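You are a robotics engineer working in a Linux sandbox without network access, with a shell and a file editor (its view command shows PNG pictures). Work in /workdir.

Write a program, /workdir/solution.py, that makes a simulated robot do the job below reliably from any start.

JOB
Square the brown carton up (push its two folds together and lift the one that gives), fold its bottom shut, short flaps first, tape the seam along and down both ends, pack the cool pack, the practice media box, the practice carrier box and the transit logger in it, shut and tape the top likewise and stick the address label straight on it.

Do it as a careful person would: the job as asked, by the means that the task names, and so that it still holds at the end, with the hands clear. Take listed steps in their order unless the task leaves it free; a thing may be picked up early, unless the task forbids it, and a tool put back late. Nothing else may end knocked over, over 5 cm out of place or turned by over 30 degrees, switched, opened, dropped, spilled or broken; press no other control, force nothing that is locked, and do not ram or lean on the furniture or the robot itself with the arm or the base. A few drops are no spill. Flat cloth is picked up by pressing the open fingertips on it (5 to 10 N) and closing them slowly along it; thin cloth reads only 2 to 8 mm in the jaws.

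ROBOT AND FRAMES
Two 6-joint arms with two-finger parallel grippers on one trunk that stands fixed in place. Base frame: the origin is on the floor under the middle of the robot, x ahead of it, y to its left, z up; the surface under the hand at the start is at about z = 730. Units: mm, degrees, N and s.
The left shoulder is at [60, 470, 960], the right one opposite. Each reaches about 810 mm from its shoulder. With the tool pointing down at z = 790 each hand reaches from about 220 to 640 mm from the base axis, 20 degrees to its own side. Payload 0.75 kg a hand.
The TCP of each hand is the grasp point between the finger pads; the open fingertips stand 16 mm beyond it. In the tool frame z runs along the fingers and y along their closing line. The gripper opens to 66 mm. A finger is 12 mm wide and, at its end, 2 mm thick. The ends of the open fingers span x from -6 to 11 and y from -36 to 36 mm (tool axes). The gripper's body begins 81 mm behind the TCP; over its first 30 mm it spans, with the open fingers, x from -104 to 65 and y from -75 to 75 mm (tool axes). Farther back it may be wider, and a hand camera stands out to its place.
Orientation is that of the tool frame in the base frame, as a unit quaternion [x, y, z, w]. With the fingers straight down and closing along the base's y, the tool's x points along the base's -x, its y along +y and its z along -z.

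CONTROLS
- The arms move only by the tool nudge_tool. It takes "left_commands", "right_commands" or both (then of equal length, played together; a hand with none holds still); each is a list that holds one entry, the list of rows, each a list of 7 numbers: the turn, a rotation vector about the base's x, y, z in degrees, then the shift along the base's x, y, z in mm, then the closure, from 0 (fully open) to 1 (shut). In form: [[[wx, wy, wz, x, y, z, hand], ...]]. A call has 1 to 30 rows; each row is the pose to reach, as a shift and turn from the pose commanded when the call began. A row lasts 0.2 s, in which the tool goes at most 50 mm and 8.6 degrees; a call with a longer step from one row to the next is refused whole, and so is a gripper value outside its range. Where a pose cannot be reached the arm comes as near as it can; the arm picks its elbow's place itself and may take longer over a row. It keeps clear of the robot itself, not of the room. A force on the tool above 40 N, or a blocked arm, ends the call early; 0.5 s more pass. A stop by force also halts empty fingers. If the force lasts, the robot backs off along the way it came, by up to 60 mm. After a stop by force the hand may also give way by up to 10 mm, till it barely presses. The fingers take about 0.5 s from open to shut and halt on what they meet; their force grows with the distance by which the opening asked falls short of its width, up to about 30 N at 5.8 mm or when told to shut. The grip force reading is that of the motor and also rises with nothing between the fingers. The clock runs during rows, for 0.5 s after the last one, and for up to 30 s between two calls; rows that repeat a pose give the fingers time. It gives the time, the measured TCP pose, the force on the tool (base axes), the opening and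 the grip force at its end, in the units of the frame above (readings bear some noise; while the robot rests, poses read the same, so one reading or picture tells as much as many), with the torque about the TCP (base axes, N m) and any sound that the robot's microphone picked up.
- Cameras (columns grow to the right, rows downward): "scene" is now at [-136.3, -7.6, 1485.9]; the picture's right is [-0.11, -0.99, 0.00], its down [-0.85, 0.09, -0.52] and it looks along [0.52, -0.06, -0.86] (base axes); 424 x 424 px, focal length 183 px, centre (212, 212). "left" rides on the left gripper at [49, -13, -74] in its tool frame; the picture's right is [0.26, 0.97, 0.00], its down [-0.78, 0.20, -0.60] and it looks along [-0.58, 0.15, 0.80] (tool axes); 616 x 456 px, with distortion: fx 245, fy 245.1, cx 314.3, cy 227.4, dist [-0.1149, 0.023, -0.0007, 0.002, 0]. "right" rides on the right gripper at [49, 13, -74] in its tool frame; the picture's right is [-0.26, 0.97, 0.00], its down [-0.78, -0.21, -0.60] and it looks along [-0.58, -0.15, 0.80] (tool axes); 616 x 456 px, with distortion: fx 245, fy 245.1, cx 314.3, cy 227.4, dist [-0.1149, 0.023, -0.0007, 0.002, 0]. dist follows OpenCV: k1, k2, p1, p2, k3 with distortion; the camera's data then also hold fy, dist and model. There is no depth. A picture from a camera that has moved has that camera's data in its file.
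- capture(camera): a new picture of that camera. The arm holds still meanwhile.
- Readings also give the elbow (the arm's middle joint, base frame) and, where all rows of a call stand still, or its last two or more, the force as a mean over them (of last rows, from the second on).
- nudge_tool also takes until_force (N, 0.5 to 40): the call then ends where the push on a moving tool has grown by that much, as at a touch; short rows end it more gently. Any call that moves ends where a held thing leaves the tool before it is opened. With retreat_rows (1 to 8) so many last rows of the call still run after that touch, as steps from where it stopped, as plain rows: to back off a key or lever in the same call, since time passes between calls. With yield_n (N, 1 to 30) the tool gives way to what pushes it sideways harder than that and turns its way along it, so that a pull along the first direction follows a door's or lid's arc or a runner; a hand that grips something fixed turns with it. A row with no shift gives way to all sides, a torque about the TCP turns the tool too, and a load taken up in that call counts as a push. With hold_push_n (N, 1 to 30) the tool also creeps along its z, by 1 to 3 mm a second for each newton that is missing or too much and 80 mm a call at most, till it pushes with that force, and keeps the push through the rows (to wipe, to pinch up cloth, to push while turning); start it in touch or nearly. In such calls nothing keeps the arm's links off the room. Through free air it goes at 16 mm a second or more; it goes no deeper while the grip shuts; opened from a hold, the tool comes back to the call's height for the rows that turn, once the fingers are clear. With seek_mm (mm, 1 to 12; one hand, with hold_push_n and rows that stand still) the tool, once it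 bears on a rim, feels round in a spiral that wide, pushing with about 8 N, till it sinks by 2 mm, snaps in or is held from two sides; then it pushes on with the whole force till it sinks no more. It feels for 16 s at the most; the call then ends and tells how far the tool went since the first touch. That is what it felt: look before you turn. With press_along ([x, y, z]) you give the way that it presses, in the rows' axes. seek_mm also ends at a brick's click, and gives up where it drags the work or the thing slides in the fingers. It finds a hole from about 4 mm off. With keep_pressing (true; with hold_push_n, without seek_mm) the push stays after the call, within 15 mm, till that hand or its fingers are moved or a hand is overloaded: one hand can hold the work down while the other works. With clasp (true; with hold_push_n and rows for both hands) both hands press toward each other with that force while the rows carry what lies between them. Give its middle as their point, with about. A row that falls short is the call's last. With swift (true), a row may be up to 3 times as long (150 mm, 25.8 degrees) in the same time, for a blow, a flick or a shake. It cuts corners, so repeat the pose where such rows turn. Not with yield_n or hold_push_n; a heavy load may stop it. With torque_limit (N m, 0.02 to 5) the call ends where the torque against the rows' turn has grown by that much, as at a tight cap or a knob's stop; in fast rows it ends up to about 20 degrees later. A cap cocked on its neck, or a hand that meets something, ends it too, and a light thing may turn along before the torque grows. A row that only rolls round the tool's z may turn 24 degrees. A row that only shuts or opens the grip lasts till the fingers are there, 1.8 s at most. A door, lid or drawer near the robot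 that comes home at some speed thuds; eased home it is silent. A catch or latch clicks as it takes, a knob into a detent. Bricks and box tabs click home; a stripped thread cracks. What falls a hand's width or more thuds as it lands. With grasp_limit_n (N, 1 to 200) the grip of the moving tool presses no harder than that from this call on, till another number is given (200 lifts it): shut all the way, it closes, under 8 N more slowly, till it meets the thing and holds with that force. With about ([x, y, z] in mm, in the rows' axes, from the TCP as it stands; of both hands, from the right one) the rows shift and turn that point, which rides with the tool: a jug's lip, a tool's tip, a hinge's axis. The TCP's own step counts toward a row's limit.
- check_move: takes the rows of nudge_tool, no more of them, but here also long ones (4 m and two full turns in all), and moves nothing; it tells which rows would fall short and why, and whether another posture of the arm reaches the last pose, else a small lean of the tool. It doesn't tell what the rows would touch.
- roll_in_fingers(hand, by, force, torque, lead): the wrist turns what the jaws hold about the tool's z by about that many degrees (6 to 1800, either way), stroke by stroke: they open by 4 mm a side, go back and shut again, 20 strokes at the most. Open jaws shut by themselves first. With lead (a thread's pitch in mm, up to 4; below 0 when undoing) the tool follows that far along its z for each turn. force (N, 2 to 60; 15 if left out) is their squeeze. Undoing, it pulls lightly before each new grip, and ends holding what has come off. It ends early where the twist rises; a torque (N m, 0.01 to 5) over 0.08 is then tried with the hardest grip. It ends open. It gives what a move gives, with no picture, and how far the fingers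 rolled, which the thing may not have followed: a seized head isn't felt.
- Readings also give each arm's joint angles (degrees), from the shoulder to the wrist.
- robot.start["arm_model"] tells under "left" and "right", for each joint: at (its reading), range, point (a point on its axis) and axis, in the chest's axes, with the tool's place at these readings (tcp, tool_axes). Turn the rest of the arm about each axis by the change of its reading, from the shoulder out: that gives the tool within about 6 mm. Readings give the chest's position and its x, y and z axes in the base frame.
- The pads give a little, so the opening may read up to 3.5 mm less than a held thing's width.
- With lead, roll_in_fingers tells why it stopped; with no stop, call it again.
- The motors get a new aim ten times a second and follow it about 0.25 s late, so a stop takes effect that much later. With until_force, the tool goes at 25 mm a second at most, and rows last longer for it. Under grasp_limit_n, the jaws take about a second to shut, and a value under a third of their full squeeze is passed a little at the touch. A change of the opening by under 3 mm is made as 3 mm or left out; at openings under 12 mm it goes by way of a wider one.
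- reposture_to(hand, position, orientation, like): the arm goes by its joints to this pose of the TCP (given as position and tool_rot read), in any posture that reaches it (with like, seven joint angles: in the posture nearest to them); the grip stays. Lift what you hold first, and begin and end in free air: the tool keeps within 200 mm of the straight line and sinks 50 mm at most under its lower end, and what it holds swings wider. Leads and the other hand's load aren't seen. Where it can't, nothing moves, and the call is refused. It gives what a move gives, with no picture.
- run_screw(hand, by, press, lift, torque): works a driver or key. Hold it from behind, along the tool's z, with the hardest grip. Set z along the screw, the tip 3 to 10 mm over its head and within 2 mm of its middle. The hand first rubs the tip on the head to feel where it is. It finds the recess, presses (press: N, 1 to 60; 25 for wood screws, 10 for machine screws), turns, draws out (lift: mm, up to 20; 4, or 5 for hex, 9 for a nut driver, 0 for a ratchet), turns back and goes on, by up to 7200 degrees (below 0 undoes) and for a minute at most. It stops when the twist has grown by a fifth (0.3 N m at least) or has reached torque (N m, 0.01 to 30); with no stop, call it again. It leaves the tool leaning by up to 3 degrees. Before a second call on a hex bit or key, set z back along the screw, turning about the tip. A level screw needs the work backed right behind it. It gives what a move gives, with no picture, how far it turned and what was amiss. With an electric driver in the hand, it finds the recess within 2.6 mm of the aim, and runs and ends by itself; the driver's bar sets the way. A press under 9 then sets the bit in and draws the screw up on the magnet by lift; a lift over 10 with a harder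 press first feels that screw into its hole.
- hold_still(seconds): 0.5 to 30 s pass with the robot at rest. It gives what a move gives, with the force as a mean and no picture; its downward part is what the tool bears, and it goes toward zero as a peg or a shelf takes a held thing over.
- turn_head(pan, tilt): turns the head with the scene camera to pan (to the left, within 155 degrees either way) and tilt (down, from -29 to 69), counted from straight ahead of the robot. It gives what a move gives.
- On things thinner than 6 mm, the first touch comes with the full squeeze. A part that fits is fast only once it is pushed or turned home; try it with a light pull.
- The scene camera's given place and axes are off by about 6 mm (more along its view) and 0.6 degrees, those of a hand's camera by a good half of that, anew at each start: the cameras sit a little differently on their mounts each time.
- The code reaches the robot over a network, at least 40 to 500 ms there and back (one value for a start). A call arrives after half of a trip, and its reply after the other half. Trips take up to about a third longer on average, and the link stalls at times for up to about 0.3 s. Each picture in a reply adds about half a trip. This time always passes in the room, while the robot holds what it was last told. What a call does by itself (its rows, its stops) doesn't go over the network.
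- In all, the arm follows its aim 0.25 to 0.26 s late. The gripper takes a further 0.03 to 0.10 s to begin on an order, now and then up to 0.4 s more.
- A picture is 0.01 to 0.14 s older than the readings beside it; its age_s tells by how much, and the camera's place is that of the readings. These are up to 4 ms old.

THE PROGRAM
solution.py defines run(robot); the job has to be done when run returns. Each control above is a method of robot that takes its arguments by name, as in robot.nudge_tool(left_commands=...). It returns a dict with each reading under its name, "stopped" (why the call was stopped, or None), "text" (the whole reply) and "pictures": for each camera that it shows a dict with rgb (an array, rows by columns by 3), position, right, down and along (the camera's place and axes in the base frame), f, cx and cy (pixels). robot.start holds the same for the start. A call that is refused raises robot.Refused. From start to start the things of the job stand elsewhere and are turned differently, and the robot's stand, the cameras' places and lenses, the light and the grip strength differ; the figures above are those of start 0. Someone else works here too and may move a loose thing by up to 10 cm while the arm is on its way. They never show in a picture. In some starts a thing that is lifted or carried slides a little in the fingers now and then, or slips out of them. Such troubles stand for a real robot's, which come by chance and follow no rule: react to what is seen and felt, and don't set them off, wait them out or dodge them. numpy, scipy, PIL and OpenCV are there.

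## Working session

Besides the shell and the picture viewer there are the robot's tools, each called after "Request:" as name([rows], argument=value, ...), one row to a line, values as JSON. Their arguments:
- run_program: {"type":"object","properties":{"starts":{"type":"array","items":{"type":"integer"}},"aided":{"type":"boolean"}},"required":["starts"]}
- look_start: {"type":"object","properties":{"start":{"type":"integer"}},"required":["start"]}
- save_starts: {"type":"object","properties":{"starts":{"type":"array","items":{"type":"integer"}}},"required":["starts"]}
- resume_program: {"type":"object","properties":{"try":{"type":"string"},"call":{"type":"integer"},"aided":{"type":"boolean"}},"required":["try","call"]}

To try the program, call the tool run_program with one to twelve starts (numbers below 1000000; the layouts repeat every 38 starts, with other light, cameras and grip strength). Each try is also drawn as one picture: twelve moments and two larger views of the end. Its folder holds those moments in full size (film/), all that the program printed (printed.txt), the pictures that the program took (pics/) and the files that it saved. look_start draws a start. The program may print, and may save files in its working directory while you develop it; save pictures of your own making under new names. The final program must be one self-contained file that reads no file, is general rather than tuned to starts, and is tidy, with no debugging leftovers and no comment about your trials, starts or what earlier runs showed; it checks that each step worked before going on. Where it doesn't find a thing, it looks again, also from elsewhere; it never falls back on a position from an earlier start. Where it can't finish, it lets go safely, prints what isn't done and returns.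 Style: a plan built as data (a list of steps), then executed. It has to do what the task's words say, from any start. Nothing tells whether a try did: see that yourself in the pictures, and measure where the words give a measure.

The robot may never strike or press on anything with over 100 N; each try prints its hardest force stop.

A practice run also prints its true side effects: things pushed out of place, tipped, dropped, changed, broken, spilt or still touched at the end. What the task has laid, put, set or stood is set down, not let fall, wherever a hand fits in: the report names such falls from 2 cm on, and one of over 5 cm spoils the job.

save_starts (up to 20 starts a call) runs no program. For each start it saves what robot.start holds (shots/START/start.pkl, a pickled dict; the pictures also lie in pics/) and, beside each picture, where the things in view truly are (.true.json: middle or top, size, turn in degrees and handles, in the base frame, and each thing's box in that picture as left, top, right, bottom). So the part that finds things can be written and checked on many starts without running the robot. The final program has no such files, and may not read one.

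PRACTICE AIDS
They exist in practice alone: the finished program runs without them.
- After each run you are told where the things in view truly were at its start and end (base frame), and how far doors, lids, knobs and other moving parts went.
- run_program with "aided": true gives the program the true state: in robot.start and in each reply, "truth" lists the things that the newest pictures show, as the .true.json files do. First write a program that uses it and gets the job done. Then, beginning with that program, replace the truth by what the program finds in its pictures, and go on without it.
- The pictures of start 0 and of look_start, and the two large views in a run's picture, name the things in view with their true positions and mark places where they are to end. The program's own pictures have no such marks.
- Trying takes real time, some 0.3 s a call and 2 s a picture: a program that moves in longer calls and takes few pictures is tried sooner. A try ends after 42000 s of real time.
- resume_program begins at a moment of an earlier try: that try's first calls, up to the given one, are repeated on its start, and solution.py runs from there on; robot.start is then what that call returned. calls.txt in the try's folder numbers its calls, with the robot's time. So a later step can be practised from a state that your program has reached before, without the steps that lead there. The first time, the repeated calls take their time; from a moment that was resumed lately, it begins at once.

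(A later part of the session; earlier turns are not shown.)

View /workdir/runs/002_start1/pics/000_scene.png

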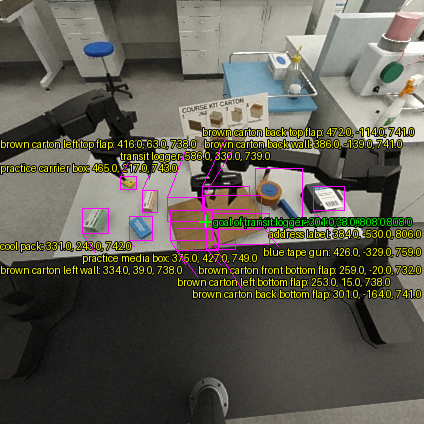

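```bash
cd /workdir; mkdir -p tmp; python3 -c "
import pickle,cv2,numpy as np
for grp in range(2):
  ims=[]
  for s in range(grp*10,grp*10+10):
    d=pickle.load(open(f'shots/{s}/start.pkl','rb'))
    im=d['pictures']['scene']['rgb'][80:270,50:380]
    im=cv2.resize(im,None,fx=2.6,fy=2.6,interpolation=cv2.INTER_CUBIC).copy()
    cv2.putText(im,str(s),(5,30),0,1,(255,0,0),2)
    ims.append(im)
  m=np.vstack([np.hstack(ims[i:i+2]) for i in range(0,10,2)])
  cv2.imwrite(f'tmp/m{grp}.png',m[...,::-1])
"
python3 -c "
import json
for s in range(20):
    th={}
    for c in ['scene','left','right']:
        for t in json.load(open(f'/workdir/shots/{s}/pics/000_{c}.true.json'))['things']: th[t['name']]=t
    print(s)
    for n,t in th.items():
        if 'flap' in n or 'wall' in n: continue
        print('   ',n,{k:v for k,v in t.items() if k not in('name','box')})
"
```

```text
0
    cool pack {'centre': [496.0, 266.0, 742.0], 'size': [100.0, 54.0, 24.0], 'yaw': -81.0, 'tilt': 0, 'foot_top_z': [730.0, 754.0]}
    brown carton inside {'top': [454.0, 56.0, 808.0], 'size': [208.0, 138.0], 'yaw': -122.0}
    practice media box {'centre': [362.0, 320.0, 749.0], 'size': [90.0, 54.0, 38.0], 'yaw': 135.0, 'tilt': 0, 'foot_top_z': [730.0, 768.0]}
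    practice carrier box {'centre': [357.0, 445.0, 743.0], 'size': [100.0, 40.0, 26.0], 'yaw': -161.0, 'tilt': 0, 'foot_top_z': [730.0, 756.0]}
    transit logger {'centre': [515.0, 377.0, 739.0], 'size': [68.0, 40.0, 18.0], 'yaw': 26.0, 'tilt': 0, 'foot_top_z': [730.0, 748.0]}
    address label {'centre': [343.0, -519.0, 806.0], 'size': [76.0, 114.0, 0.0], 'yaw': -62.0, 'tilt': 0, 'foot_top_z': [805.0, 806.0]}
1
    brown carton {'centre': [344.0, 5.0, 732.0], 'size': [220.0, 101.0, 4.0], 'yaw': -74.0, 'tilt': 0, 'foot_top_z': [730.0, 733.0]}
    cool pack {'centre': [331.0, 243.0, 742.0], 'size': [100.0, 54.0, 24.0], 'yaw': 36.0, 'tilt': 0, 'foot_top_z': [730.0, 754.0]}
    brown carton inside {'top': [301.0, -8.0, 808.0], 'size': [208.0, 138.0], 'yaw': -74.0}
    practice media box {'centre': [375.0, 427.0, 749.0], 'size': [90.0, 54.0, 38.0], 'yaw': 167.0, 'tilt': 0, 'foot_top_z': [730.0, 768.0]}
    practice carrier box {'centre': [465.0, 217.0, 743.0], 'size': [100.0, 40.0, 26.0], 'yaw': 173.0, 'tilt': 0, 'foot_top_z': [730.0, 756.0]}
    transit logger {'centre': [586.0, 330.0, 739.0], 'size': [68.0, 40.0, 18.0], 'yaw': -126.0, 'tilt': 0, 'foot_top_z': [730.0, 748.0]}
    address label {'centre': [384.0, -530.0, 806.0], 'size': [76.0, 114.0, 0.0], 'yaw': -83.0, 'tilt': 0, 'foot_top_z': [805.0, 806.0]}
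    blue tape gun {'centre': [426.0, -329.0, 759.0], 'size': [307.0, 125.0, 58.0], 'yaw': 20.0, 'tilt': 0, 'foot_top_z': [730.0, 788.0], 'handles': [[344.0, -377.0, 759.0]]}
2
    brown carton {'centre': [466.0, -104.0, 732.0], 'size': [220.0, 101.0, 4.0], 'yaw': -77.0, 'tilt': 0, 'foot_top_z': [730.0, 733.0]}
    cool pack {'centre': [318.0, 231.0, 742.0], 'size': [100.0, 54.0, 24.0], 'yaw': -24.0, 'tilt': 0, 'foot_top_z': [730.0, 754.0]}
    brown carton inside {'top': [422.0, -114.0, 808.0], 'size': [208.0, 138.0], 'yaw': -77.0}
    practice media box {'centre': [299.0, 386.0, 749.0], 'size': [90.0, 54.0, 38.0], 'yaw': -38.0, 'tilt': 0, 'foot_top_z': [730.0, 768.0]}
    practice carrier box {'centre': [470.0, 138.0, 743.0], 'size': [100.0, 40.0, 26.0], 'yaw': -60.0, 'tilt': 0, 'foot_top_z': [730.0, 756.0]}
    transit logger {'centre': [577.0, 158.0, 739.0], 'size': [68.0, 40.0, 18.0], 'yaw': -137.0, 'tilt': 0, 'foot_top_z': [730.0, 748.0]}
    address label {'centre': [409.0, -614.0, 806.0], 'size': [76.0, 114.0, 0.0], 'yaw': -103.0, 'tilt': 0, 'foot_top_z': [805.0, 806.0]}
    blue tape gun {'centre': [446.0, -441.0, 759.0], 'size': [307.0, 125.0, 58.0], 'yaw': -7.0, 'tilt': 0, 'foot_top_z': [730.0, 788.0], 'handles': [[351.0, -446.0, 759.0]]}
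3
    brown carton {'centre': [420.0, -15.0, 732.0], 'size': [220.0, 101.0, 4.0], 'yaw': -90.0, 'tilt': 0, 'foot_top_z': [730.0, 733.0]}
    cool pack {'centre': [367.0, 174.0, 742.0], 'size': [100.0, 54.0, 24.0], 'yaw': 162.0, 'tilt': 0, 'foot_top_z': [730.0, 754.0]}
    brown carton inside {'top': [375.0, -15.0, 808.0], 'size': [208.0, 138.0], 'yaw': -90.0}
    practice media box {'centre': [363.0, 392.0, 749.0], 'size': [90.0, 54.0, 38.0], 'yaw': -106.0, 'tilt': 0, 'foot_top_z': [730.0, 768.0]}
    practice carrier box {'centre': [549.0, 256.0, 743.0], 'size': [100.0, 40.0, 26.0], 'yaw': -108.0, 'tilt': 0, 'foot_top_z': [730.0, 756.0]}
    transit logger {'centre': [432.0, 276.0, 739.0], 'size': [68.0, 40.0, 18.0], 'yaw': 107.0, 'tilt': 0, 'foot_top_z': [730.0, 748.0]}
    address label {'centre': [375.0, -535.0, 806.0], 'size': [76.0, 114.0, 0.0], 'yaw': -90.0, 'tilt': 0, 'foot_top_z': [805.0, 806.0]}
    blue tape gun {'centre': [444.0, -391.0, 759.0], 'size': [307.0, 125.0, 58.0], 'yaw': 10.0, 'tilt': 0, 'foot_top_z': [730.0, 788.0], 'handles': [[355.0, -424.0, 759.0]]}
4
    brown carton {'centre': [361.0, -67.0, 732.0], 'size': [220.0, 101.0, 4.0], 'yaw': -65.0, 'tilt': 0, 'foot_top_z': [730.0, 733.0]}
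    cool pack {'centre': [531.0, 209.0, 742.0], 'size': [100.0, 54.0, 24.0], 'yaw': 166.0, 'tilt': 0, 'foot_top_z': [730.0, 754.0]}
    brown carton inside {'top': [320.0, -85.0, 808.0], 'size': [208.0, 138.0], 'yaw': -65.0}
    practice media box {'centre': [310.0, 238.0, 749.0], 'size': [90.0, 54.0, 38.0], 'yaw': -97.0, 'tilt': 0, 'foot_top_z': [730.0, 768.0]}
    practice carrier box {'centre': [313.0, 119.0, 743.0], 'size': [100.0, 40.0, 26.0], 'yaw': -5.0, 'tilt': 0, 'foot_top_z': [730.0, 756.0]}
    transit logger {'centre': [442.0, 319.0, 739.0], 'size': [68.0, 40.0, 18.0], 'yaw': 2.0, 'tilt': 0, 'foot_top_z': [730.0, 748.0]}
    address label {'centre': [398.0, -625.0, 806.0], 'size': [76.0, 114.0, 0.0], 'yaw': -56.0, 'tilt': 0, 'foot_top_z': [805.0, 806.0]}
    blue tape gun {'centre': [455.0, -434.0, 759.0], 'size': [307.0, 125.0, 58.0], 'yaw': 0.0, 'tilt': 0, 'foot_top_z': [730.0, 788.0], 'handles': [[361.0, -451.0, 759.0]]}
5
    brown carton {'centre': [395.0, 20.0, 732.0], 'size': [220.0, 101.0, 4.0], 'yaw': -128.0, 'tilt': 0, 'foot_top_z': [730.0, 733.0]}
    cool pack {'centre': [336.0, 263.0, 742.0], 'size': [100.0, 54.0, 24.0], 'yaw': 77.0, 'tilt': 0, 'foot_top_z': [730.0, 754.0]}
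    brown carton inside {'top': [360.0, 47.0, 808.0], 'size': [208.0, 138.0], 'yaw': -128.0}
    practice media box {'centre': [299.0, 378.0, 749.0], 'size': [90.0, 54.0, 38.0], 'yaw': -179.0, 'tilt': 0, 'foot_top_z': [730.0, 768.0]}
    practice carrier box {'centre': [446.0, 400.0, 743.0], 'size': [100.0, 40.0, 26.0], 'yaw': 143.0, 'tilt': 0, 'foot_top_z': [730.0, 756.0]}
    transit logger {'centre': [549.0, 200.0, 739.0], 'size': [68.0, 40.0, 18.0], 'yaw': 53.0, 'tilt': 0, 'foot_top_z': [730.0, 748.0]}
    address label {'centre': [340.0, -515.0, 806.0], 'size': [76.0, 114.0, 0.0], 'yaw': -71.0, 'tilt': 0, 'foot_top_z': [805.0, 806.0]}
    blue tape gun {'centre': [441.0, -334.0, 759.0], 'size': [307.0, 125.0, 58.0], 'yaw': 3.0, 'tilt': 0, 'foot_top_z': [730.0, 788.0], 'handles': [[348.0, -356.0, 759.0]]}
6
    brown carton {'centre': [354.0, -45.0, 732.0], 'size': [220.0, 101.0, 4.0], 'yaw': -70.0, 'tilt': 0, 'foot_top_z': [730.0, 733.0]}
    cool pack {'centre': [340.0, 164.0, 742.0], 'size': [100.0, 54.0, 24.0], 'yaw': -5.0, 'tilt': 0, 'foot_top_z': [730.0, 754.0]}
    brown carton inside {'top': [312.0, -60.0, 808.0], 'size': [208.0, 138.0], 'yaw': -70.0}
    practice media box {'centre': [370.0, 318.0, 749.0], 'size': [90.0, 54.0, 38.0], 'yaw': -1.0, 'tilt': 0, 'foot_top_z': [730.0, 768.0]}
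    practice carrier box {'centre': [467.0, 161.0, 743.0], 'size': [100.0, 40.0, 26.0], 'yaw': -95.0, 'tilt': 0, 'foot_top_z': [730.0, 756.0]}
    transit logger {'centre': [532.0, 330.0, 739.0], 'size': [68.0, 40.0, 18.0], 'yaw': 173.0, 'tilt': 0, 'foot_top_z': [730.0, 748.0]}
    address label {'centre': [289.0, -543.0, 806.0], 'size': [76.0, 114.0, 0.0], 'yaw': -96.0, 'tilt': 0, 'foot_top_z': [805.0, 806.0]}
    blue tape gun {'centre': [440.0, -366.0, 759.0], 'size': [307.0, 125.0, 58.0], 'yaw': 8.0, 'tilt': 0, 'foot_top_z': [730.0, 788.0], 'handles': [[349.0, -396.0, 759.0]]}
7
    brown carton {'centre': [372.0, -43.0, 732.0], 'size': [220.0, 101.0, 4.0], 'yaw': -71.0, 'tilt': 0, 'foot_top_z': [730.0, 733.0]}
    cool pack {'centre': [378.0, 202.0, 742.0], 'size': [100.0, 54.0, 24.0], 'yaw': -176.0, 'tilt': 0, 'foot_top_z': [730.0, 754.0]}
    brown carton inside {'top': [330.0, -57.0, 808.0], 'size': [208.0, 138.0], 'yaw': -71.0}
    practice media box {'centre': [381.0, 320.0, 749.0], 'size': [90.0, 54.0, 38.0], 'yaw': 180.0, 'tilt': 0, 'foot_top_z': [730.0, 768.0]}
    practice carrier box {'centre': [560.0, 77.0, 743.0], 'size': [100.0, 40.0, 26.0], 'yaw': 175.0, 'tilt': 0, 'foot_top_z': [730.0, 756.0]}
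    transit logger {'centre': [506.0, 422.0, 739.0], 'size': [68.0, 40.0, 18.0], 'yaw': -51.0, 'tilt': 0, 'foot_top_z': [730.0, 748.0]}
    address label {'centre': [382.0, -541.0, 806.0], 'size': [76.0, 114.0, 0.0], 'yaw': -91.0, 'tilt': 0, 'foot_top_z': [805.0, 806.0]}
    blue tape gun {'centre': [460.0, -375.0, 759.0], 'size': [307.0, 125.0, 58.0], 'yaw': 2.0, 'tilt': 0, 'foot_top_z': [730.0, 788.0], 'handles': [[368.0, -396.0, 759.0]]}
8
    brown carton {'centre': [291.0, 33.0, 732.0], 'size': [220.0, 101.0, 4.0], 'yaw': -81.0, 'tilt': 0, 'foot_top_z': [730.0, 733.0]}
    cool pack {'centre': [427.0, 391.0, 742.0], 'size': [100.0, 54.0, 24.0], 'yaw': 11.0, 'tilt': 0, 'foot_top_z': [730.0, 754.0]}
    brown carton inside {'top': [247.0, 26.0, 808.0], 'size': [208.0, 138.0], 'yaw': -81.0}
    practice media box {'centre': [261.0, 434.0, 749.0], 'size': [90.0, 54.0, 38.0], 'yaw': 133.0, 'tilt': 0, 'foot_top_z': [730.0, 768.0]}
    practice carrier box {'centre': [345.0, 239.0, 743.0], 'size': [100.0, 40.0, 26.0], 'yaw': 42.0, 'tilt': 0, 'foot_top_z': [730.0, 756.0]}
    transit logger {'centre': [484.0, 134.0, 739.0], 'size': [68.0, 40.0, 18.0], 'yaw': -47.0, 'tilt': 0, 'foot_top_z': [730.0, 748.0]}
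    address label {'centre': [268.0, -507.0, 806.0], 'size': [76.0, 114.0, 0.0], 'yaw': -110.0, 'tilt': 0, 'foot_top_z': [805.0, 806.0]}
    blue tape gun {'centre': [436.0, -337.0, 759.0], 'size': [307.0, 125.0, 58.0], 'yaw': 1.0, 'tilt': 0, 'foot_top_z': [730.0, 788.0], 'handles': [[343.0, -355.0, 759.0]]}
9
    brown carton {'centre': [435.0, -31.0, 732.0], 'size': [220.0, 101.0, 4.0], 'yaw': -120.0, 'tilt': 0, 'foot_top_z': [730.0, 733.0]}
    cool pack {'centre': [320.0, 210.0, 742.0], 'size': [100.0, 54.0, 24.0], 'yaw': -83.0, 'tilt': 0, 'foot_top_z': [730.0, 754.0]}
    brown carton inside {'top': [396.0, -8.0, 808.0], 'size': [208.0, 138.0], 'yaw': -120.0}
    practice media box {'centre': [487.0, 405.0, 749.0], 'size': [90.0, 54.0, 38.0], 'yaw': -81.0, 'tilt': 0, 'foot_top_z': [730.0, 768.0]}
    practice carrier box {'centre': [431.0, 213.0, 743.0], 'size': [100.0, 40.0, 26.0], 'yaw': -57.0, 'tilt': 0, 'foot_top_z': [730.0, 756.0]}
    transit logger {'centre': [633.0, 275.0, 739.0], 'size': [68.0, 40.0, 18.0], 'yaw': -65.0, 'tilt': 0, 'foot_top_z': [730.0, 748.0]}
    address label {'centre': [419.0, -577.0, 806.0], 'size': [76.0, 114.0, 0.0], 'yaw': -114.0, 'tilt': 0, 'foot_top_z': [805.0, 806.0]}
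    blue tape gun {'centre': [473.0, -366.0, 759.0], 'size': [307.0, 125.0, 58.0], 'yaw': 24.0, 'tilt': 0, 'foot_top_z': [730.0, 788.0], 'handles': [[395.0, -420.0, 759.0]]}
10
    cool pack {'centre': [311.0, 220.0, 742.0], 'size': [100.0, 54.0, 24.0], 'yaw': 93.0, 'tilt': 0, 'foot_top_z': [730.0, 754.0]}
    brown carton inside {'top': [373.0, -15.0, 808.0], 'size': [208.0, 138.0], 'yaw': -112.0}
    practice media box {'centre': [305.0, 429.0, 749.0], 'size': [90.0, 54.0, 38.0], 'yaw': -127.0, 'tilt': 0, 'foot_top_z': [730.0, 768.0]}
    practice carrier box {'centre': [411.0, 191.0, 743.0], 'size': [100.0, 40.0, 26.0], 'yaw': -45.0, 'tilt': 0, 'foot_top_z': [730.0, 756.0]}
    transit logger {'centre': [585.0, 273.0, 739.0], 'size': [68.0, 40.0, 18.0], 'yaw': -162.0, 'tilt': 0, 'foot_top_z': [730.0, 748.0]}
    address label {'centre': [311.0, -577.0, 806.0], 'size': [76.0, 114.0, 0.0], 'yaw': -87.0, 'tilt': 0, 'foot_top_z': [805.0, 806.0]}
    blue tape gun {'centre': [450.0, -370.0, 759.0], 'size': [307.0, 125.0, 58.0], 'yaw': 2.0, 'tilt': 0, 'foot_top_z': [730.0, 788.0], 'handles': [[357.0, -390.0, 759.0]]}
11
    brown carton {'centre': [478.0, 42.0, 732.0], 'size': [220.0, 101.0, 4.0], 'yaw': -100.0, 'tilt': 0, 'foot_top_z': [730.0, 733.0]}
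    cool pack {'centre': [552.0, 251.0, 742.0], 'size': [100.0, 54.0, 24.0], 'yaw': -129.0, 'tilt': 0, 'foot_top_z': [730.0, 754.0]}
    brown carton inside {'top': [434.0, 50.0, 808.0], 'size': [208.0, 138.0], 'yaw': -100.0}
    practice media box {'centre': [282.0, 371.0, 749.0], 'size': [90.0, 54.0, 38.0], 'yaw': 99.0, 'tilt': 0, 'foot_top_z': [730.0, 768.0]}
    practice carrier box {'centre': [327.0, 278.0, 743.0], 'size': [100.0, 40.0, 26.0], 'yaw': -9.0, 'tilt': 0, 'foot_top_z': [730.0, 756.0]}
    transit logger {'centre': [401.0, 369.0, 739.0], 'size': [68.0, 40.0, 18.0], 'yaw': -120.0, 'tilt': 0, 'foot_top_z': [730.0, 748.0]}
    address label {'centre': [375.0, -485.0, 806.0], 'size': [76.0, 114.0, 0.0], 'yaw': -90.0, 'tilt': 0, 'foot_top_z': [805.0, 806.0]}
    blue tape gun {'centre': [444.0, -341.0, 759.0], 'size': [307.0, 125.0, 58.0], 'yaw': 10.0, 'tilt': 0, 'foot_top_z': [730.0, 788.0], 'handles': [[355.0, -374.0, 759.0]]}
12
    brown carton {'centre': [450.0, 0.0, 732.0], 'size': [220.0, 101.0, 4.0], 'yaw': -79.0, 'tilt': 0, 'foot_top_z': [730.0, 733.0]}
    cool pack {'centre': [350.0, 183.0, 742.0], 'size': [100.0, 54.0, 24.0], 'yaw': 159.0, 'tilt': 0, 'foot_top_z': [730.0, 754.0]}
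    brown carton inside {'top': [407.0, -9.0, 808.0], 'size': [208.0, 138.0], 'yaw': -79.0}
    practice media box {'centre': [310.0, 442.0, 749.0], 'size': [90.0, 54.0, 38.0], 'yaw': 176.0, 'tilt': 0, 'foot_top_z': [730.0, 768.0]}
    practice carrier box {'centre': [433.0, 270.0, 743.0], 'size': [100.0, 40.0, 26.0], 'yaw': 9.0, 'tilt': 0, 'foot_top_z': [730.0, 756.0]}
    transit logger {'centre': [589.0, 255.0, 739.0], 'size': [68.0, 40.0, 18.0], 'yaw': 14.0, 'tilt': 0, 'foot_top_z': [730.0, 748.0]}
    address label {'centre': [348.0, -574.0, 806.0], 'size': [76.0, 114.0, 0.0], 'yaw': -91.0, 'tilt': 0, 'foot_top_z': [805.0, 806.0]}
13
    brown carton {'centre': [370.0, 35.0, 732.0], 'size': [220.0, 101.0, 4.0], 'yaw': -90.0, 'tilt': 0, 'foot_top_z': [730.0, 733.0]}
    cool pack {'centre': [318.0, 259.0, 742.0], 'size': [100.0, 54.0, 24.0], 'yaw': 113.0, 'tilt': 0, 'foot_top_z': [730.0, 754.0]}
    brown carton inside {'top': [325.0, 35.0, 808.0], 'size': [208.0, 138.0], 'yaw': -90.0}
    practice media box {'centre': [284.0, 453.0, 749.0], 'size': [90.0, 54.0, 38.0], 'yaw': -33.0, 'tilt': 0, 'foot_top_z': [730.0, 768.0]}
    practice carrier box {'centre': [514.0, 202.0, 743.0], 'size': [100.0, 40.0, 26.0], 'yaw': -33.0, 'tilt': 0, 'foot_top_z': [730.0, 756.0]}
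    transit logger {'centre': [403.0, 440.0, 739.0], 'size': [68.0, 40.0, 18.0], 'yaw': 143.0, 'tilt': 0, 'foot_top_z': [730.0, 748.0]}
    address label {'centre': [325.0, -485.0, 806.0], 'size': [76.0, 114.0, 0.0], 'yaw': -90.0, 'tilt': 0, 'foot_top_z': [805.0, 806.0]}
    blue tape gun {'centre': [394.0, -341.0, 759.0], 'size': [307.0, 125.0, 58.0], 'yaw': 10.0, 'tilt': 0, 'foot_top_z': [730.0, 788.0], 'handles': [[305.0, -374.0, 759.0]]}
14
    brown carton {'centre': [463.0, -82.0, 732.0], 'size': [220.0, 101.0, 4.0], 'yaw': -86.0, 'tilt': 0, 'foot_top_z': [730.0, 733.0]}
    cool pack {'centre': [310.0, 312.0, 742.0], 'size': [100.0, 54.0, 24.0], 'yaw': -128.0, 'tilt': 0, 'foot_top_z': [730.0, 754.0]}
    brown carton inside {'top': [418.0, -85.0, 808.0], 'size': [208.0, 138.0], 'yaw': -86.0}
    practice media box {'centre': [458.0, 332.0, 749.0], 'size': [90.0, 54.0, 38.0], 'yaw': -142.0, 'tilt': 0, 'foot_top_z': [730.0, 768.0]}
    practice carrier box {'centre': [512.0, 125.0, 743.0], 'size': [100.0, 40.0, 26.0], 'yaw': -79.0, 'tilt': 0, 'foot_top_z': [730.0, 756.0]}
    transit logger {'centre': [331.0, 84.0, 739.0], 'size': [68.0, 40.0, 18.0], 'yaw': 100.0, 'tilt': 0, 'foot_top_z': [730.0, 748.0]}
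    address label {'centre': [426.0, -641.0, 806.0], 'size': [76.0, 114.0, 0.0], 'yaw': -54.0, 'tilt': 0, 'foot_top_z': [805.0, 806.0]}
    blue tape gun {'centre': [437.0, -417.0, 759.0], 'size': [307.0, 125.0, 58.0], 'yaw': 10.0, 'tilt': 0, 'foot_top_z': [730.0, 788.0], 'handles': [[348.0, -450.0, 759.0]]}
15
    brown carton {'centre': [470.0, -11.0, 732.0], 'size': [220.0, 101.0, 4.0], 'yaw': -105.0, 'tilt': 0, 'foot_top_z': [730.0, 733.0]}
    cool pack {'centre': [563.0, 246.0, 742.0], 'size': [100.0, 54.0, 24.0], 'yaw': 115.0, 'tilt': 0, 'foot_top_z': [730.0, 754.0]}
    brown carton inside {'top': [427.0, 1.0, 808.0], 'size': [208.0, 138.0], 'yaw': -105.0}
    practice media box {'centre': [370.0, 288.0, 749.0], 'size': [90.0, 54.0, 38.0], 'yaw': -113.0, 'tilt': 0, 'foot_top_z': [730.0, 768.0]}
    practice carrier box {'centre': [413.0, 179.0, 743.0], 'size': [100.0, 40.0, 26.0], 'yaw': -146.0, 'tilt': 0, 'foot_top_z': [730.0, 756.0]}
    transit logger {'centre': [265.0, 219.0, 739.0], 'size': [68.0, 40.0, 18.0], 'yaw': 67.0, 'tilt': 0, 'foot_top_z': [730.0, 748.0]}
    address label {'centre': [375.0, -535.0, 806.0], 'size': [76.0, 114.0, 0.0], 'yaw': -90.0, 'tilt': 0, 'foot_top_z': [805.0, 806.0]}
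    blue tape gun {'centre': [444.0, -391.0, 759.0], 'size': [307.0, 125.0, 58.0], 'yaw': 10.0, 'tilt': 0, 'foot_top_z': [730.0, 788.0], 'handles': [[355.0, -424.0, 759.0]]}
16
    brown carton {'centre': [370.0, -65.0, 732.0], 'size': [220.0, 101.0, 4.0], 'yaw': -90.0, 'tilt': 0, 'foot_top_z': [730.0, 733.0]}
    cool pack {'centre': [404.0, 352.0, 742.0], 'size': [100.0, 54.0, 24.0], 'yaw': 96.0, 'tilt': 0, 'foot_top_z': [730.0, 754.0]}
    brown carton inside {'top': [325.0, -65.0, 808.0], 'size': [208.0, 138.0], 'yaw': -90.0}
    practice media box {'centre': [285.0, 332.0, 749.0], 'size': [90.0, 54.0, 38.0], 'yaw': -175.0, 'tilt': 0, 'foot_top_z': [730.0, 768.0]}
    practice carrier box {'centre': [471.0, 323.0, 743.0], 'size': [100.0, 40.0, 26.0], 'yaw': -92.0, 'tilt': 0, 'foot_top_z': [730.0, 756.0]}
    transit logger {'centre': [493.0, 140.0, 739.0], 'size': [68.0, 40.0, 18.0], 'yaw': 63.0, 'tilt': 0, 'foot_top_z': [730.0, 748.0]}
    address label {'centre': [325.0, -585.0, 806.0], 'size': [76.0, 114.0, 0.0], 'yaw': -90.0, 'tilt': 0, 'foot_top_z': [805.0, 806.0]}
    blue tape gun {'centre': [394.0, -441.0, 759.0], 'size': [307.0, 125.0, 58.0], 'yaw': 10.0, 'tilt': 0, 'foot_top_z': [730.0, 788.0], 'handles': [[305.0, -474.0, 759.0]]}
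17
    brown carton {'centre': [389.0, -73.0, 732.0], 'size': [220.0, 101.0, 4.0], 'yaw': -81.0, 'tilt': 0, 'foot_top_z': [730.0, 733.0]}
    cool pack {'centre': [428.0, 172.0, 742.0], 'size': [100.0, 54.0, 24.0], 'yaw': 39.0, 'tilt': 0, 'foot_top_z': [730.0, 754.0]}
    brown carton inside {'top': [345.0, -80.0, 808.0], 'size': [208.0, 138.0], 'yaw': -81.0}
    practice media box {'centre': [403.0, 315.0, 749.0], 'size': [90.0, 54.0, 38.0], 'yaw': 99.0, 'tilt': 0, 'foot_top_z': [730.0, 768.0]}
    practice carrier box {'centre': [548.0, 163.0, 743.0], 'size': [100.0, 40.0, 26.0], 'yaw': 98.0, 'tilt': 0, 'foot_top_z': [730.0, 756.0]}
    transit logger {'centre': [291.0, 179.0, 739.0], 'size': [68.0, 40.0, 18.0], 'yaw': -119.0, 'tilt': 0, 'foot_top_z': [730.0, 748.0]}
    address label {'centre': [357.0, -603.0, 806.0], 'size': [76.0, 114.0, 0.0], 'yaw': -87.0, 'tilt': 0, 'foot_top_z': [805.0, 806.0]}
    blue tape gun {'centre': [491.0, -424.0, 759.0], 'size': [307.0, 125.0, 58.0], 'yaw': 5.0, 'tilt': 0, 'foot_top_z': [730.0, 788.0], 'handles': [[399.0, -449.0, 759.0]]}
18
    brown carton {'centre': [442.0, 77.0, 732.0], 'size': [220.0, 101.0, 4.0], 'yaw': -99.0, 'tilt': 0, 'foot_top_z': [730.0, 733.0]}
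    cool pack {'centre': [413.0, 399.0, 742.0], 'size': [100.0, 54.0, 24.0], 'yaw': -87.0, 'tilt': 0, 'foot_top_z': [730.0, 754.0]}
    brown carton inside {'top': [398.0, 84.0, 808.0], 'size': [208.0, 138.0], 'yaw': -99.0}
    practice media box {'centre': [492.0, 517.0, 749.0], 'size': [90.0, 54.0, 38.0], 'yaw': -47.0, 'tilt': 0, 'foot_top_z': [730.0, 768.0]}
    practice carrier box {'centre': [490.0, 285.0, 743.0], 'size': [100.0, 40.0, 26.0], 'yaw': 168.0, 'tilt': 0, 'foot_top_z': [730.0, 756.0]}
    transit logger {'centre': [301.0, 316.0, 739.0], 'size': [68.0, 40.0, 18.0], 'yaw': -87.0, 'tilt': 0, 'foot_top_z': [730.0, 748.0]}
    address label {'centre': [411.0, -482.0, 806.0], 'size': [76.0, 114.0, 0.0], 'yaw': -98.0, 'tilt': 0, 'foot_top_z': [805.0, 806.0]}
    blue tape gun {'centre': [453.0, -319.0, 759.0], 'size': [307.0, 125.0, 58.0], 'yaw': -6.0, 'tilt': 0, 'foot_top_z': [730.0, 788.0], 'handles': [[358.0, -327.0, 759.0]]}
19
    brown carton {'centre': [410.0, -29.0, 732.0], 'size': [220.0, 101.0, 4.0], 'yaw': -92.0, 'tilt': 0, 'foot_top_z': [730.0, 733.0]}
    cool pack {'centre': [353.0, 244.0, 742.0], 'size': [100.0, 54.0, 24.0], 'yaw': 2.0, 'tilt': 0, 'foot_top_z': [730.0, 754.0]}
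    brown carton inside {'top': [365.0, -27.0, 808.0], 'size': [208.0, 138.0], 'yaw': -92.0}
    practice media box {'centre': [412.0, 423.0, 749.0], 'size': [90.0, 54.0, 38.0], 'yaw': 166.0, 'tilt': 0, 'foot_top_z': [730.0, 768.0]}
    practice carrier box {'centre': [480.0, 211.0, 743.0], 'size': [100.0, 40.0, 26.0], 'yaw': -71.0, 'tilt': 0, 'foot_top_z': [730.0, 756.0]}
    transit logger {'centre': [533.0, 326.0, 739.0], 'size': [68.0, 40.0, 18.0], 'yaw': -61.0, 'tilt': 0, 'foot_top_z': [730.0, 748.0]}
    address label {'centre': [340.0, -570.0, 806.0], 'size': [76.0, 114.0, 0.0], 'yaw': -88.0, 'tilt': 0, 'foot_top_z': [805.0, 806.0]}
    blue tape gun {'centre': [424.0, -371.0, 759.0], 'size': [307.0, 125.0, 58.0], 'yaw': 14.0, 'tilt': 0, 'foot_top_z': [730.0, 788.0], 'handles': [[337.0, -410.0, 759.0]]}
```

View /workdir/tmp/m0.png

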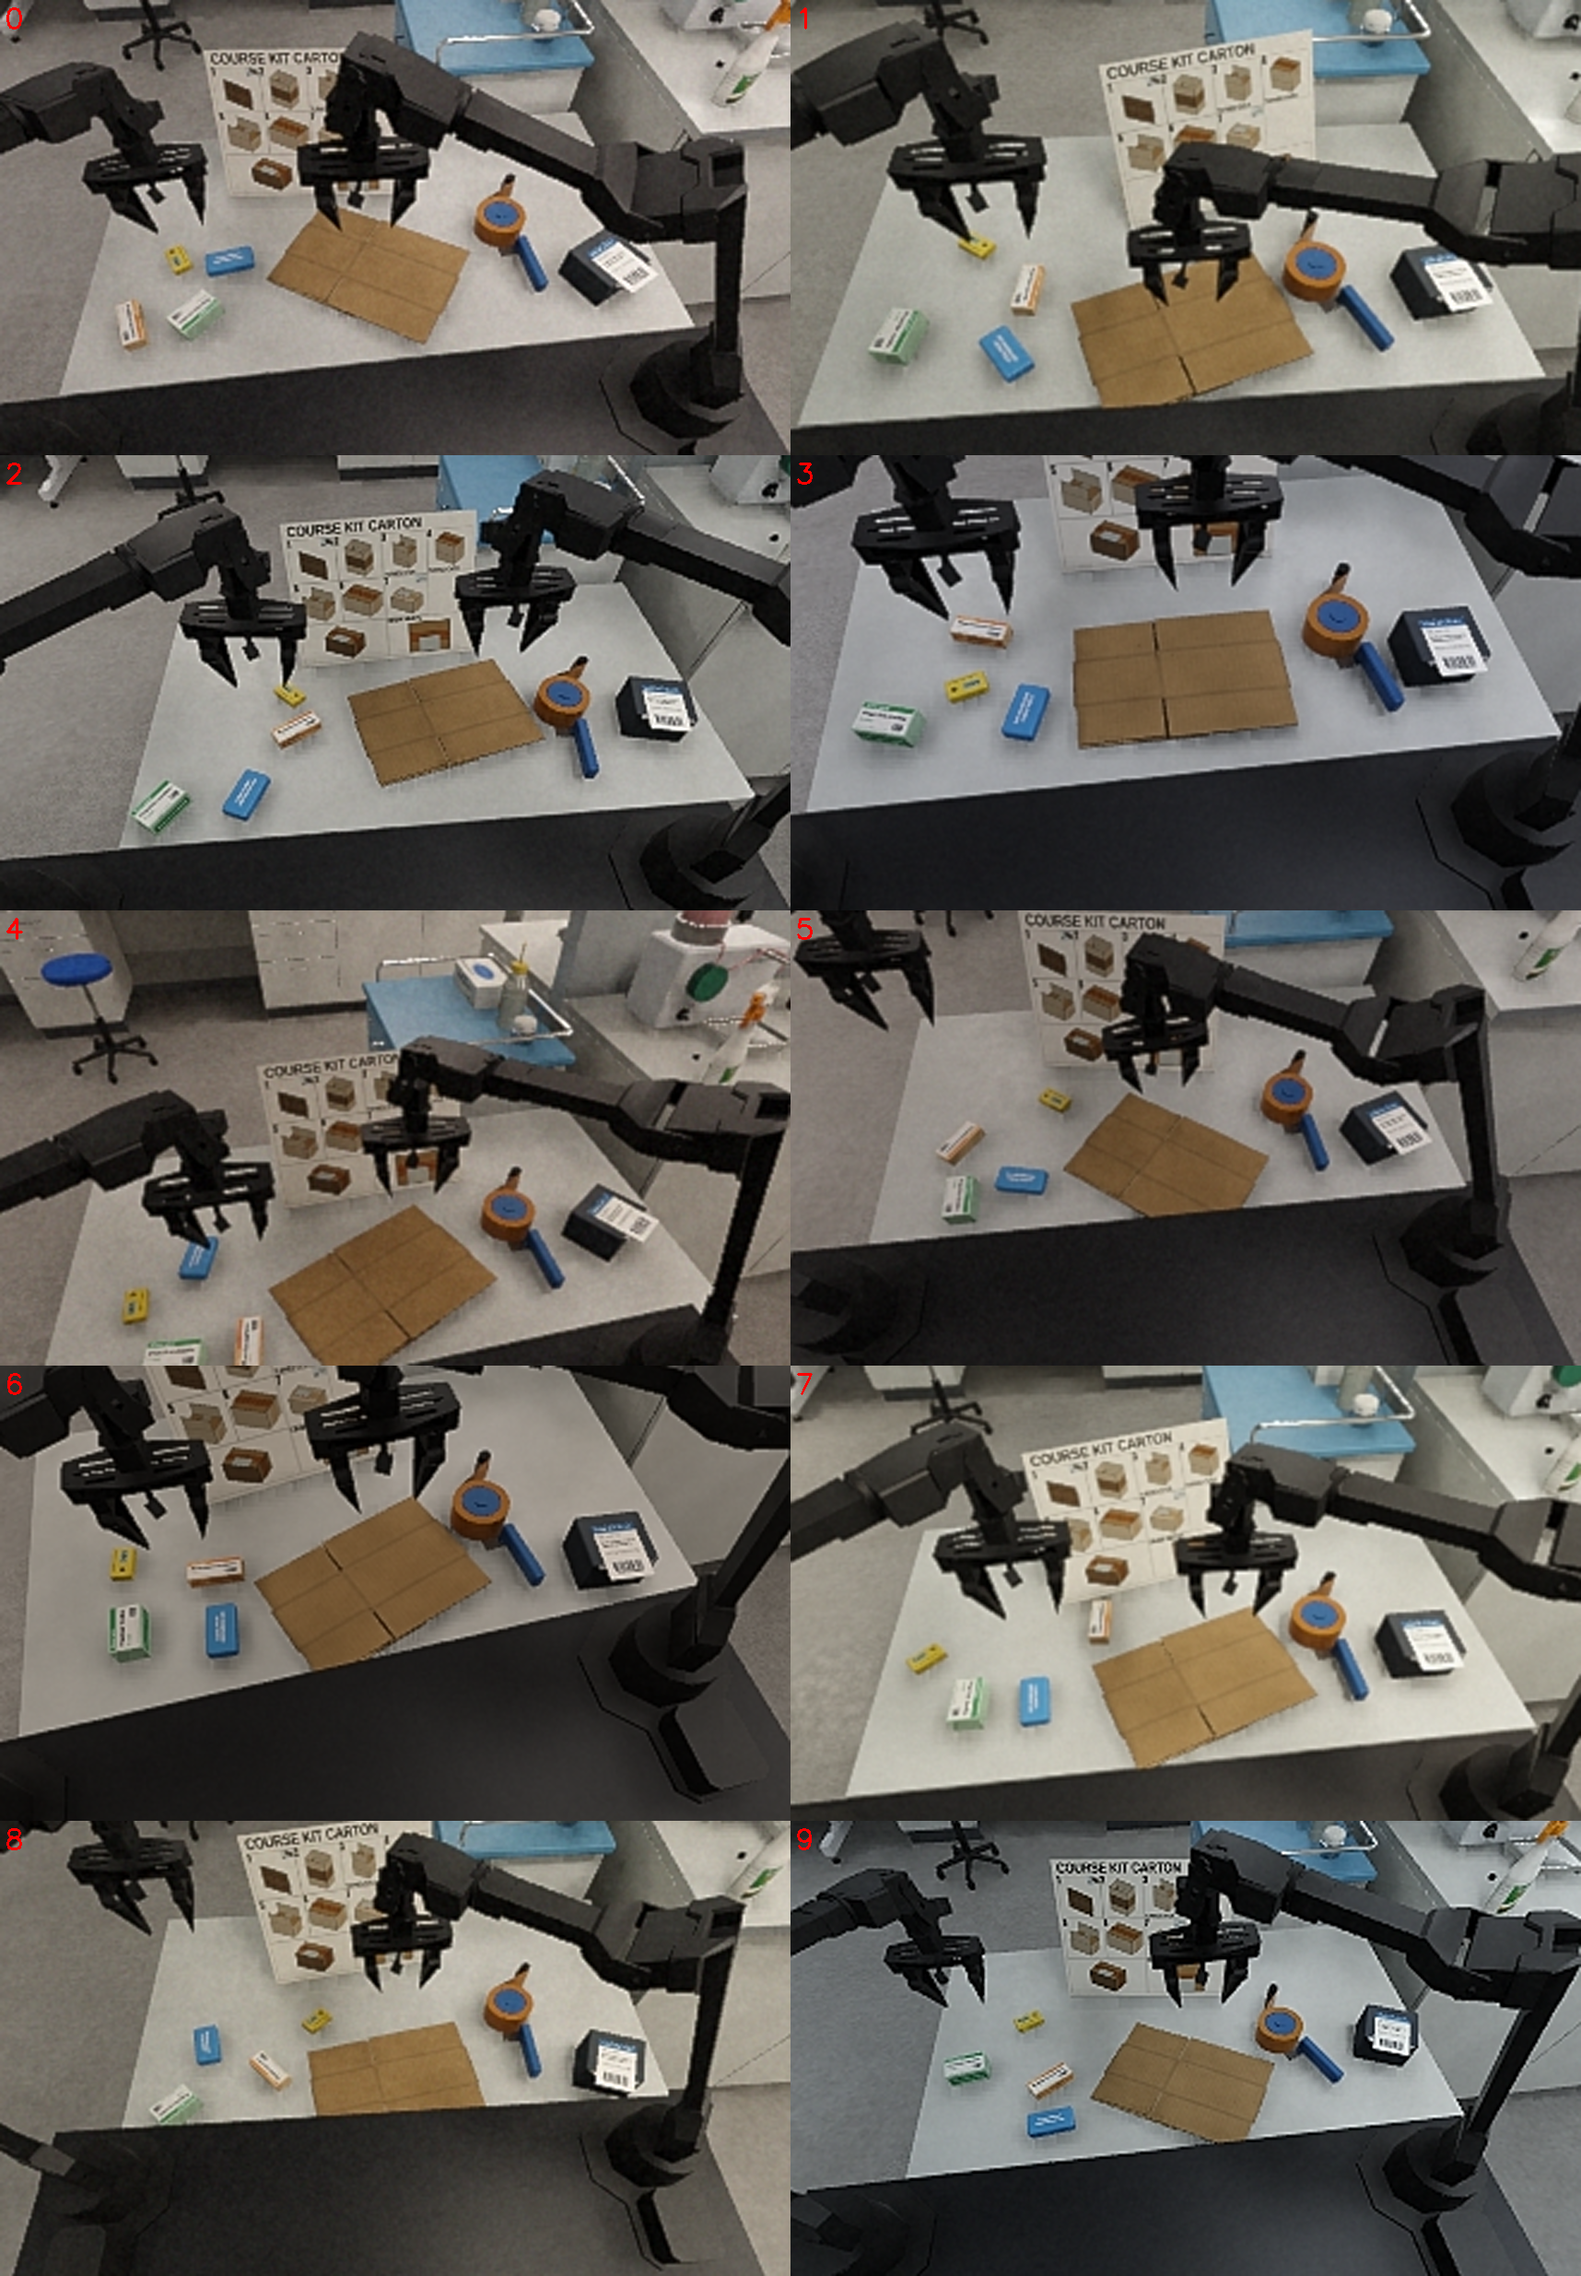

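```bash
mkdir -p /workdir/dev; cd /workdir/dev; cat > kin.py <<'EOF'
import numpy as np
from scipy.spatial.transform import Rotation as Rot
SH={'left':np.array([60.,470,960]),'right':np.array([60.,-470,960])}
L1,L2,L3=305.9,300.,199.7
OFF=11.25
LIM=np.array([[-175,175],[-104,70],[2,178],[-175,175],[-105,126],[-175,175.]])
def Rx(a): return Rot.from_euler('x',a,degrees=True).as_matrix()
def Ry(a): return Rot.from_euler('y',a,degrees=True).as_matrix()
def Rz(a): return Rot.from_euler('z',a,degrees=True).as_matrix()
EOF
cd ..; python3 -c "
import pickle,sys
sys.path.insert(0,'dev')
from kin import *
# test FK hypothesis
for s in range(3):
  d=pickle.load(open(f'shots/{s}/start.pkl','rb'))
  for h in ['left','right']:
    q=d[h+'_joint angles']; sg=-1 if h=='left' else 1
    R1=Rz(sg*q[0]); e=SH[h]+R1@Ry(q[1]+OFF)@[0,0,L1]; R3=R1@Ry(q[1]+q[3]); w=e+R3@[0,0,L2]
    R=R3@Rz(sg*q[4])@Ry(q[5])@Rz(sg*q[6]); p=w+R@[0,0,L3]
    print(h,p.round(1),d[h+'_position'],Rot.from_matrix(R).as_quat().round(3),d[h+'_tool_rot'], d['arm_model'][h]['axis'][4], R3[:,2].round(2))
"

```

```text
left [ 370.1  255.3 1002.2] [369.9, 255.3, 1002.1] [ 0.002  1.     0.004 -0.006] [0.001, 1.0, 0.003, -0.005] [-0.8097, 0.5604, 0.174] [ 0.81 -0.56 -0.17]
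right [ 287.   -30.1 1058.2] [286.7, -30.1, 1058.6] [-0.002  1.    -0.009 -0.004] [-0.002, 1.0, -0.008, -0.004] [0.4444, 0.8614, 0.246] [0.44 0.86 0.25]
left [ 309.7  169.8 1062. ] [309.7, 170.2, 1061.9] [ 0.002  1.     0.005 -0.006] [0.001, 1.0, 0.006, -0.005] [-0.6402, 0.7674, -0.0351] [ 0.64 -0.77  0.03]
right [282.9 -49.  938.1] [283.3, -49.1, 938.4] [-0.003  1.    -0.008 -0.004] [-0.003, 1.0, -0.008, -0.003] [0.4573, 0.8631, -0.2142] [ 0.46  0.86 -0.21]
left [ 328.4  128.9 1037.9] [328.6, 129.3, 1038.1] [ 0.003  1.     0.006 -0.005] [0.002, 1.0, 0.006, -0.004] [-0.6189, 0.7853, -0.0144] [ 0.62 -0.79  0.01]
right [ 357.8 -213.9 1046.5] [357.9, -214.2, 1046.3] [-0.003  1.    -0.006 -0.007] [-0.002, 1.0, -0.006, -0.006] [0.7585, 0.6515, -0.014] [ 0.76  0.65 -0.01]
```

```bash
cd /workdir/dev; cat > lib0.py <<'EOF'
import numpy as np, cv2, pickle, time
from scipy.spatial.transform import Rotation as Rot
np.set_printoptions(precision=1, suppress=True, linewidth=200)
HANDS=('left','right')
SH={'left':np.array([60.,470,960]),'right':np.array([60.,-470,960])}
L1,L2,L3=305.9,300.,199.7
OFF=11.25
LIM=np.array([[-175,175],[-104,70],[2,178],[-175,175],[-105,126],[-175,175.]])
def V(*a): return np.array(a,float)
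def unit(v): v=np.asarray(v,float); return v/np.linalg.norm(v)
def rot(axis,a): return Rot.from_rotvec(unit(axis)*np.radians(a)).as_matrix()
def Rx(a): return rot((1,0,0),a)
def Ry(a): return rot((0,1,0),a)
def Rz(a): return rot((0,0,1),a)
def rv(R): return np.degrees(Rot.from_matrix(R).as_rotvec())
def frame(z,y=None,x=None):
    z=unit(z)
    if y is not None:
        x=unit(np.cross(y,z)); y=np.cross(z,x)
    else:
        y=unit(np.cross(z,x)); x=np.cross(y,z)
    return np.column_stack([x,y,z])
DOWN=frame((0,0,-1),(0,1,0))
def ik(h,p,R):
    sg=-1 if h=='left' else 1
    w=p-R[:,2]*L3-SH[h]
    yaw=np.degrees(np.arctan2(w[1],w[0])); r=np.hypot(w[0],w[1]); d=np.linalg.norm(w)
    if d>L1+L2: return []
    el=np.degrees(np.arccos(np.clip((d*d-L1*L1-L2*L2)/(2*L1*L2),-1,1)))
    a=np.degrees(np.arctan2(r,w[2]))-np.degrees(np.arctan2(L2*np.sin(np.radians(el)),L1+L2*np.cos(np.radians(el))))
    M=(Rz(yaw)@Ry(a+el)).T@R
    out=[]
    for s in (1,-1):
        b=s*np.degrees(np.arccos(np.clip(M[2,2],-1,1)))
        c=np.degrees(np.arctan2(s*M[1,2],s*M[0,2])); e=np.degrees(np.arctan2(s*M[2,1],-s*M[2,0]))
        out.append(np.array([sg*yaw,a-OFF,el+OFF,sg*c,b,sg*e]))
    return out
class Bot:
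    def __init__(s,robot):
        s.r=robot; s.take(robot.start)
        s.cp={h:s.p[h].copy() for h in HANDS}; s.cR={h:s.R[h].copy() for h in HANDS}
        s.g={h:(0. if s.gap[h]>64 else 1. if s.gf[h]>5 else 1-s.gap[h]/66) for h in HANDS}
    def take(s,o):
        s.o=o
        s.p={h:V(*o[h+'_position']) for h in HANDS}
        s.R={h:Rot.from_quat(o[h+'_tool_rot']).as_matrix() for h in HANDS}
        s.f={h:V(*o[h+'_ft_force']) for h in HANDS}
        s.gap={h:o[h+'_finger_gap'] for h in HANDS}
        s.gf={h:o[h+'_grip_force'] for h in HANDS}
        s.q={h:np.delete(V(*o[h+'_joint angles']),2) for h in HANDS}
    def show(s,tag='',hands=HANDS):
        for h in hands:
            print(f"{tag} t={s.o['clock']:.0f} {h[0]} p={s.p[h]} e={s.p[h]-s.cp[h]} er={rv(s.R[h]@s.cR[h].T)} f={s.f[h]} gap={s.gap[h]} gf={s.gf[h]} q={s.q[h].round()}",s.o.get('stopped') or '')
    def go(s,v=40,w=7,hold=0,**kw):
        """left/right: list of (p,R,g) waypoints of equal length."""
        W={h:kw.pop(h) for h in HANDS if h in kw}
        W={h:(x if isinstance(x,list) else [x]) for h,x in W.items()}
        cur={h:(s.cp[h],s.cR[h],s.g[h]) for h in W}
        rows={h:[] for h in W}
        for i in range(len(next(iter(W.values())))):
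            tg={h:tuple(c if a is None else a for a,c in zip(tuple(W[h][i])+(None,)*(3-len(W[h][i])),cur[h])) for h in W}
            n=max(int(np.ceil(max(np.linalg.norm(tg[h][0]-cur[h][0])/v,np.linalg.norm(rv(tg[h][1]@cur[h][1].T))/w,1e-3))) for h in W)
            for h in W:
                d=rv(tg[h][1]@cur[h][1].T)
                for k in range(1,n+1):
                    rows[h].append((cur[h][0]+(tg[h][0]-cur[h][0])*k/n,Rot.from_rotvec(np.radians(d*k/n)).as_matrix()@cur[h][1],tg[h][2]))
            cur=tg
        for h in W: rows[h]+=[rows[h][-1]]*hold
        N=len(next(iter(rows.values())))
        for i in range(0,N,30):
            cmd={h+'_commands':[[[*map(float,rv(R@s.cR[h].T)),*map(float,p-s.cp[h]),float(g)] for p,R,g in rows[h][i:i+30]]] for h in W}
            s.take(s.r.nudge_tool(**cmd,**kw))
            for h in W: s.cp[h],s.cR[h],s.g[h]=rows[h][i:i+30][-1]
            if s.o['stopped']:
                for h in W: s.cp[h],s.cR[h]=s.p[h].copy(),s.R[h].copy()
                return s.o['stopped']
    def cap(s,cam):
        o=s.r.capture(camera=cam); s.lastcap=o
        return o['pictures'][cam]
CAMP={'left':V(49,-13,-74),'right':V(49,13,-74)}
CAMA={'left':V(-.58,.15,.80),'right':V(-.58,-.15,.80)}
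CAMR={'left':V(.26,.97,0),'right':V(-.26,.97,0)}
def aim(h,eye,target,right):
    Rc=frame(V(*target)-V(*eye),x=right); Rt=frame(CAMA[h],x=CAMR[h]); R=Rc@Rt.T
    return V(*eye)-R@CAMP[h],R
EOF
cat > e1.py <<'EOF'
def run(robot):
    b=Bot(robot)
    print([a for a in dir(robot) if not a.startswith('_')])
    b.go(left=(V(300,330,1020),DOWN),right=(V(300,-330,1020),DOWN)); print(b.o['text']); print(b.o.keys(), b.o['pictures'].keys()); b.show()
    o=b.cap('scene'); print(b.lastcap.keys()); print(b.lastcap['text'])
    for eye,tg,r in [((480,-40,980),(760,-15,900),(0,1,0)),((530,-60,1020),(760,-60,960),(0,1,0)),((530,-60,900),(760,-30,830),(0,1,0)),
                     ((400,-390,1000),(470,-390,730),(0,1,0)),((470,-370,930),(560,-370,730),(0,1,0)),((300,-530,980),(380,-535,800),(0,1,0))]:
        p,R=aim('right',eye,tg,r); print(p,ik('right',p,R))
        b.go(right=(p,R)); b.show('',['right']); b.cap('right')
EOF
cat > mk.sh <<'EOF'
#!/bin/bash
cd /workdir/dev; cat "$@" > ../solution.py; python3 -m py_compile ../solution.py
EOF
chmod +x mk.sh; ./mk.sh lib0.py e1.py; python3 -c "
from lib0 import *
d=pickle.load(open('../shots/3/start.pkl','rb'))
p=d['pictures']['scene']
def ray(u,v): return p['right']*(u-p['cx'])/p['f']+p['down']*(v-p['cy'])/p['f']+p['along']
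for u,v in [((1070-798)*1.075/2.6+50,(575-459)*1.075/2.6+80),((1288-798)*1.075/2.6+50,(565-459)*1.075/2.6+80)]:
    r=ray(u,v); print(p['position']+r*(730-p['position'][2])/r[2])
print(ik('left',V(*d['left_position']),Rot.from_quat(d['left_tool_rot']).as_matrix()),d['left_joint angles'])
"
```

```text
[705.1 118.1 730. ]
[ 676.9 -311.6  730. ]
[array([50.5,  8.3, 83. , -0.2, 89.6, 50.4]), array([  50.5,    8.3,   83. ,  179.8,  -89.6, -129.6])] [50.5, 8.4, 0.0, 82.9, 0.0, 89.7, 50.3]
```

```bash
cd /workdir/dev; python3 - <<'EOF'
s=open('e1.py').read()
s=s.replace("((480,-40,980),(760,-15,900),(0,1,0)),((530,-60,1020),(760,-60,960),(0,1,0)),((530,-60,900),(760,-30,830),(0,1,0)),","((420,-100,1000),(760,-95,1050),(0,1,0)),((520,-30,1040),(760,-10,1130),(0,1,0)),((520,-190,1040),(760,-190,1130),(0,1,0)),((510,-190,900),(760,-190,930),(0,1,0)),((510,-30,900),(760,-10,930),(0,1,0)),")
open('e1.py','w').write(s)
EOF
./mk.sh lib0.py e1.py
```

```text
(no output)
```

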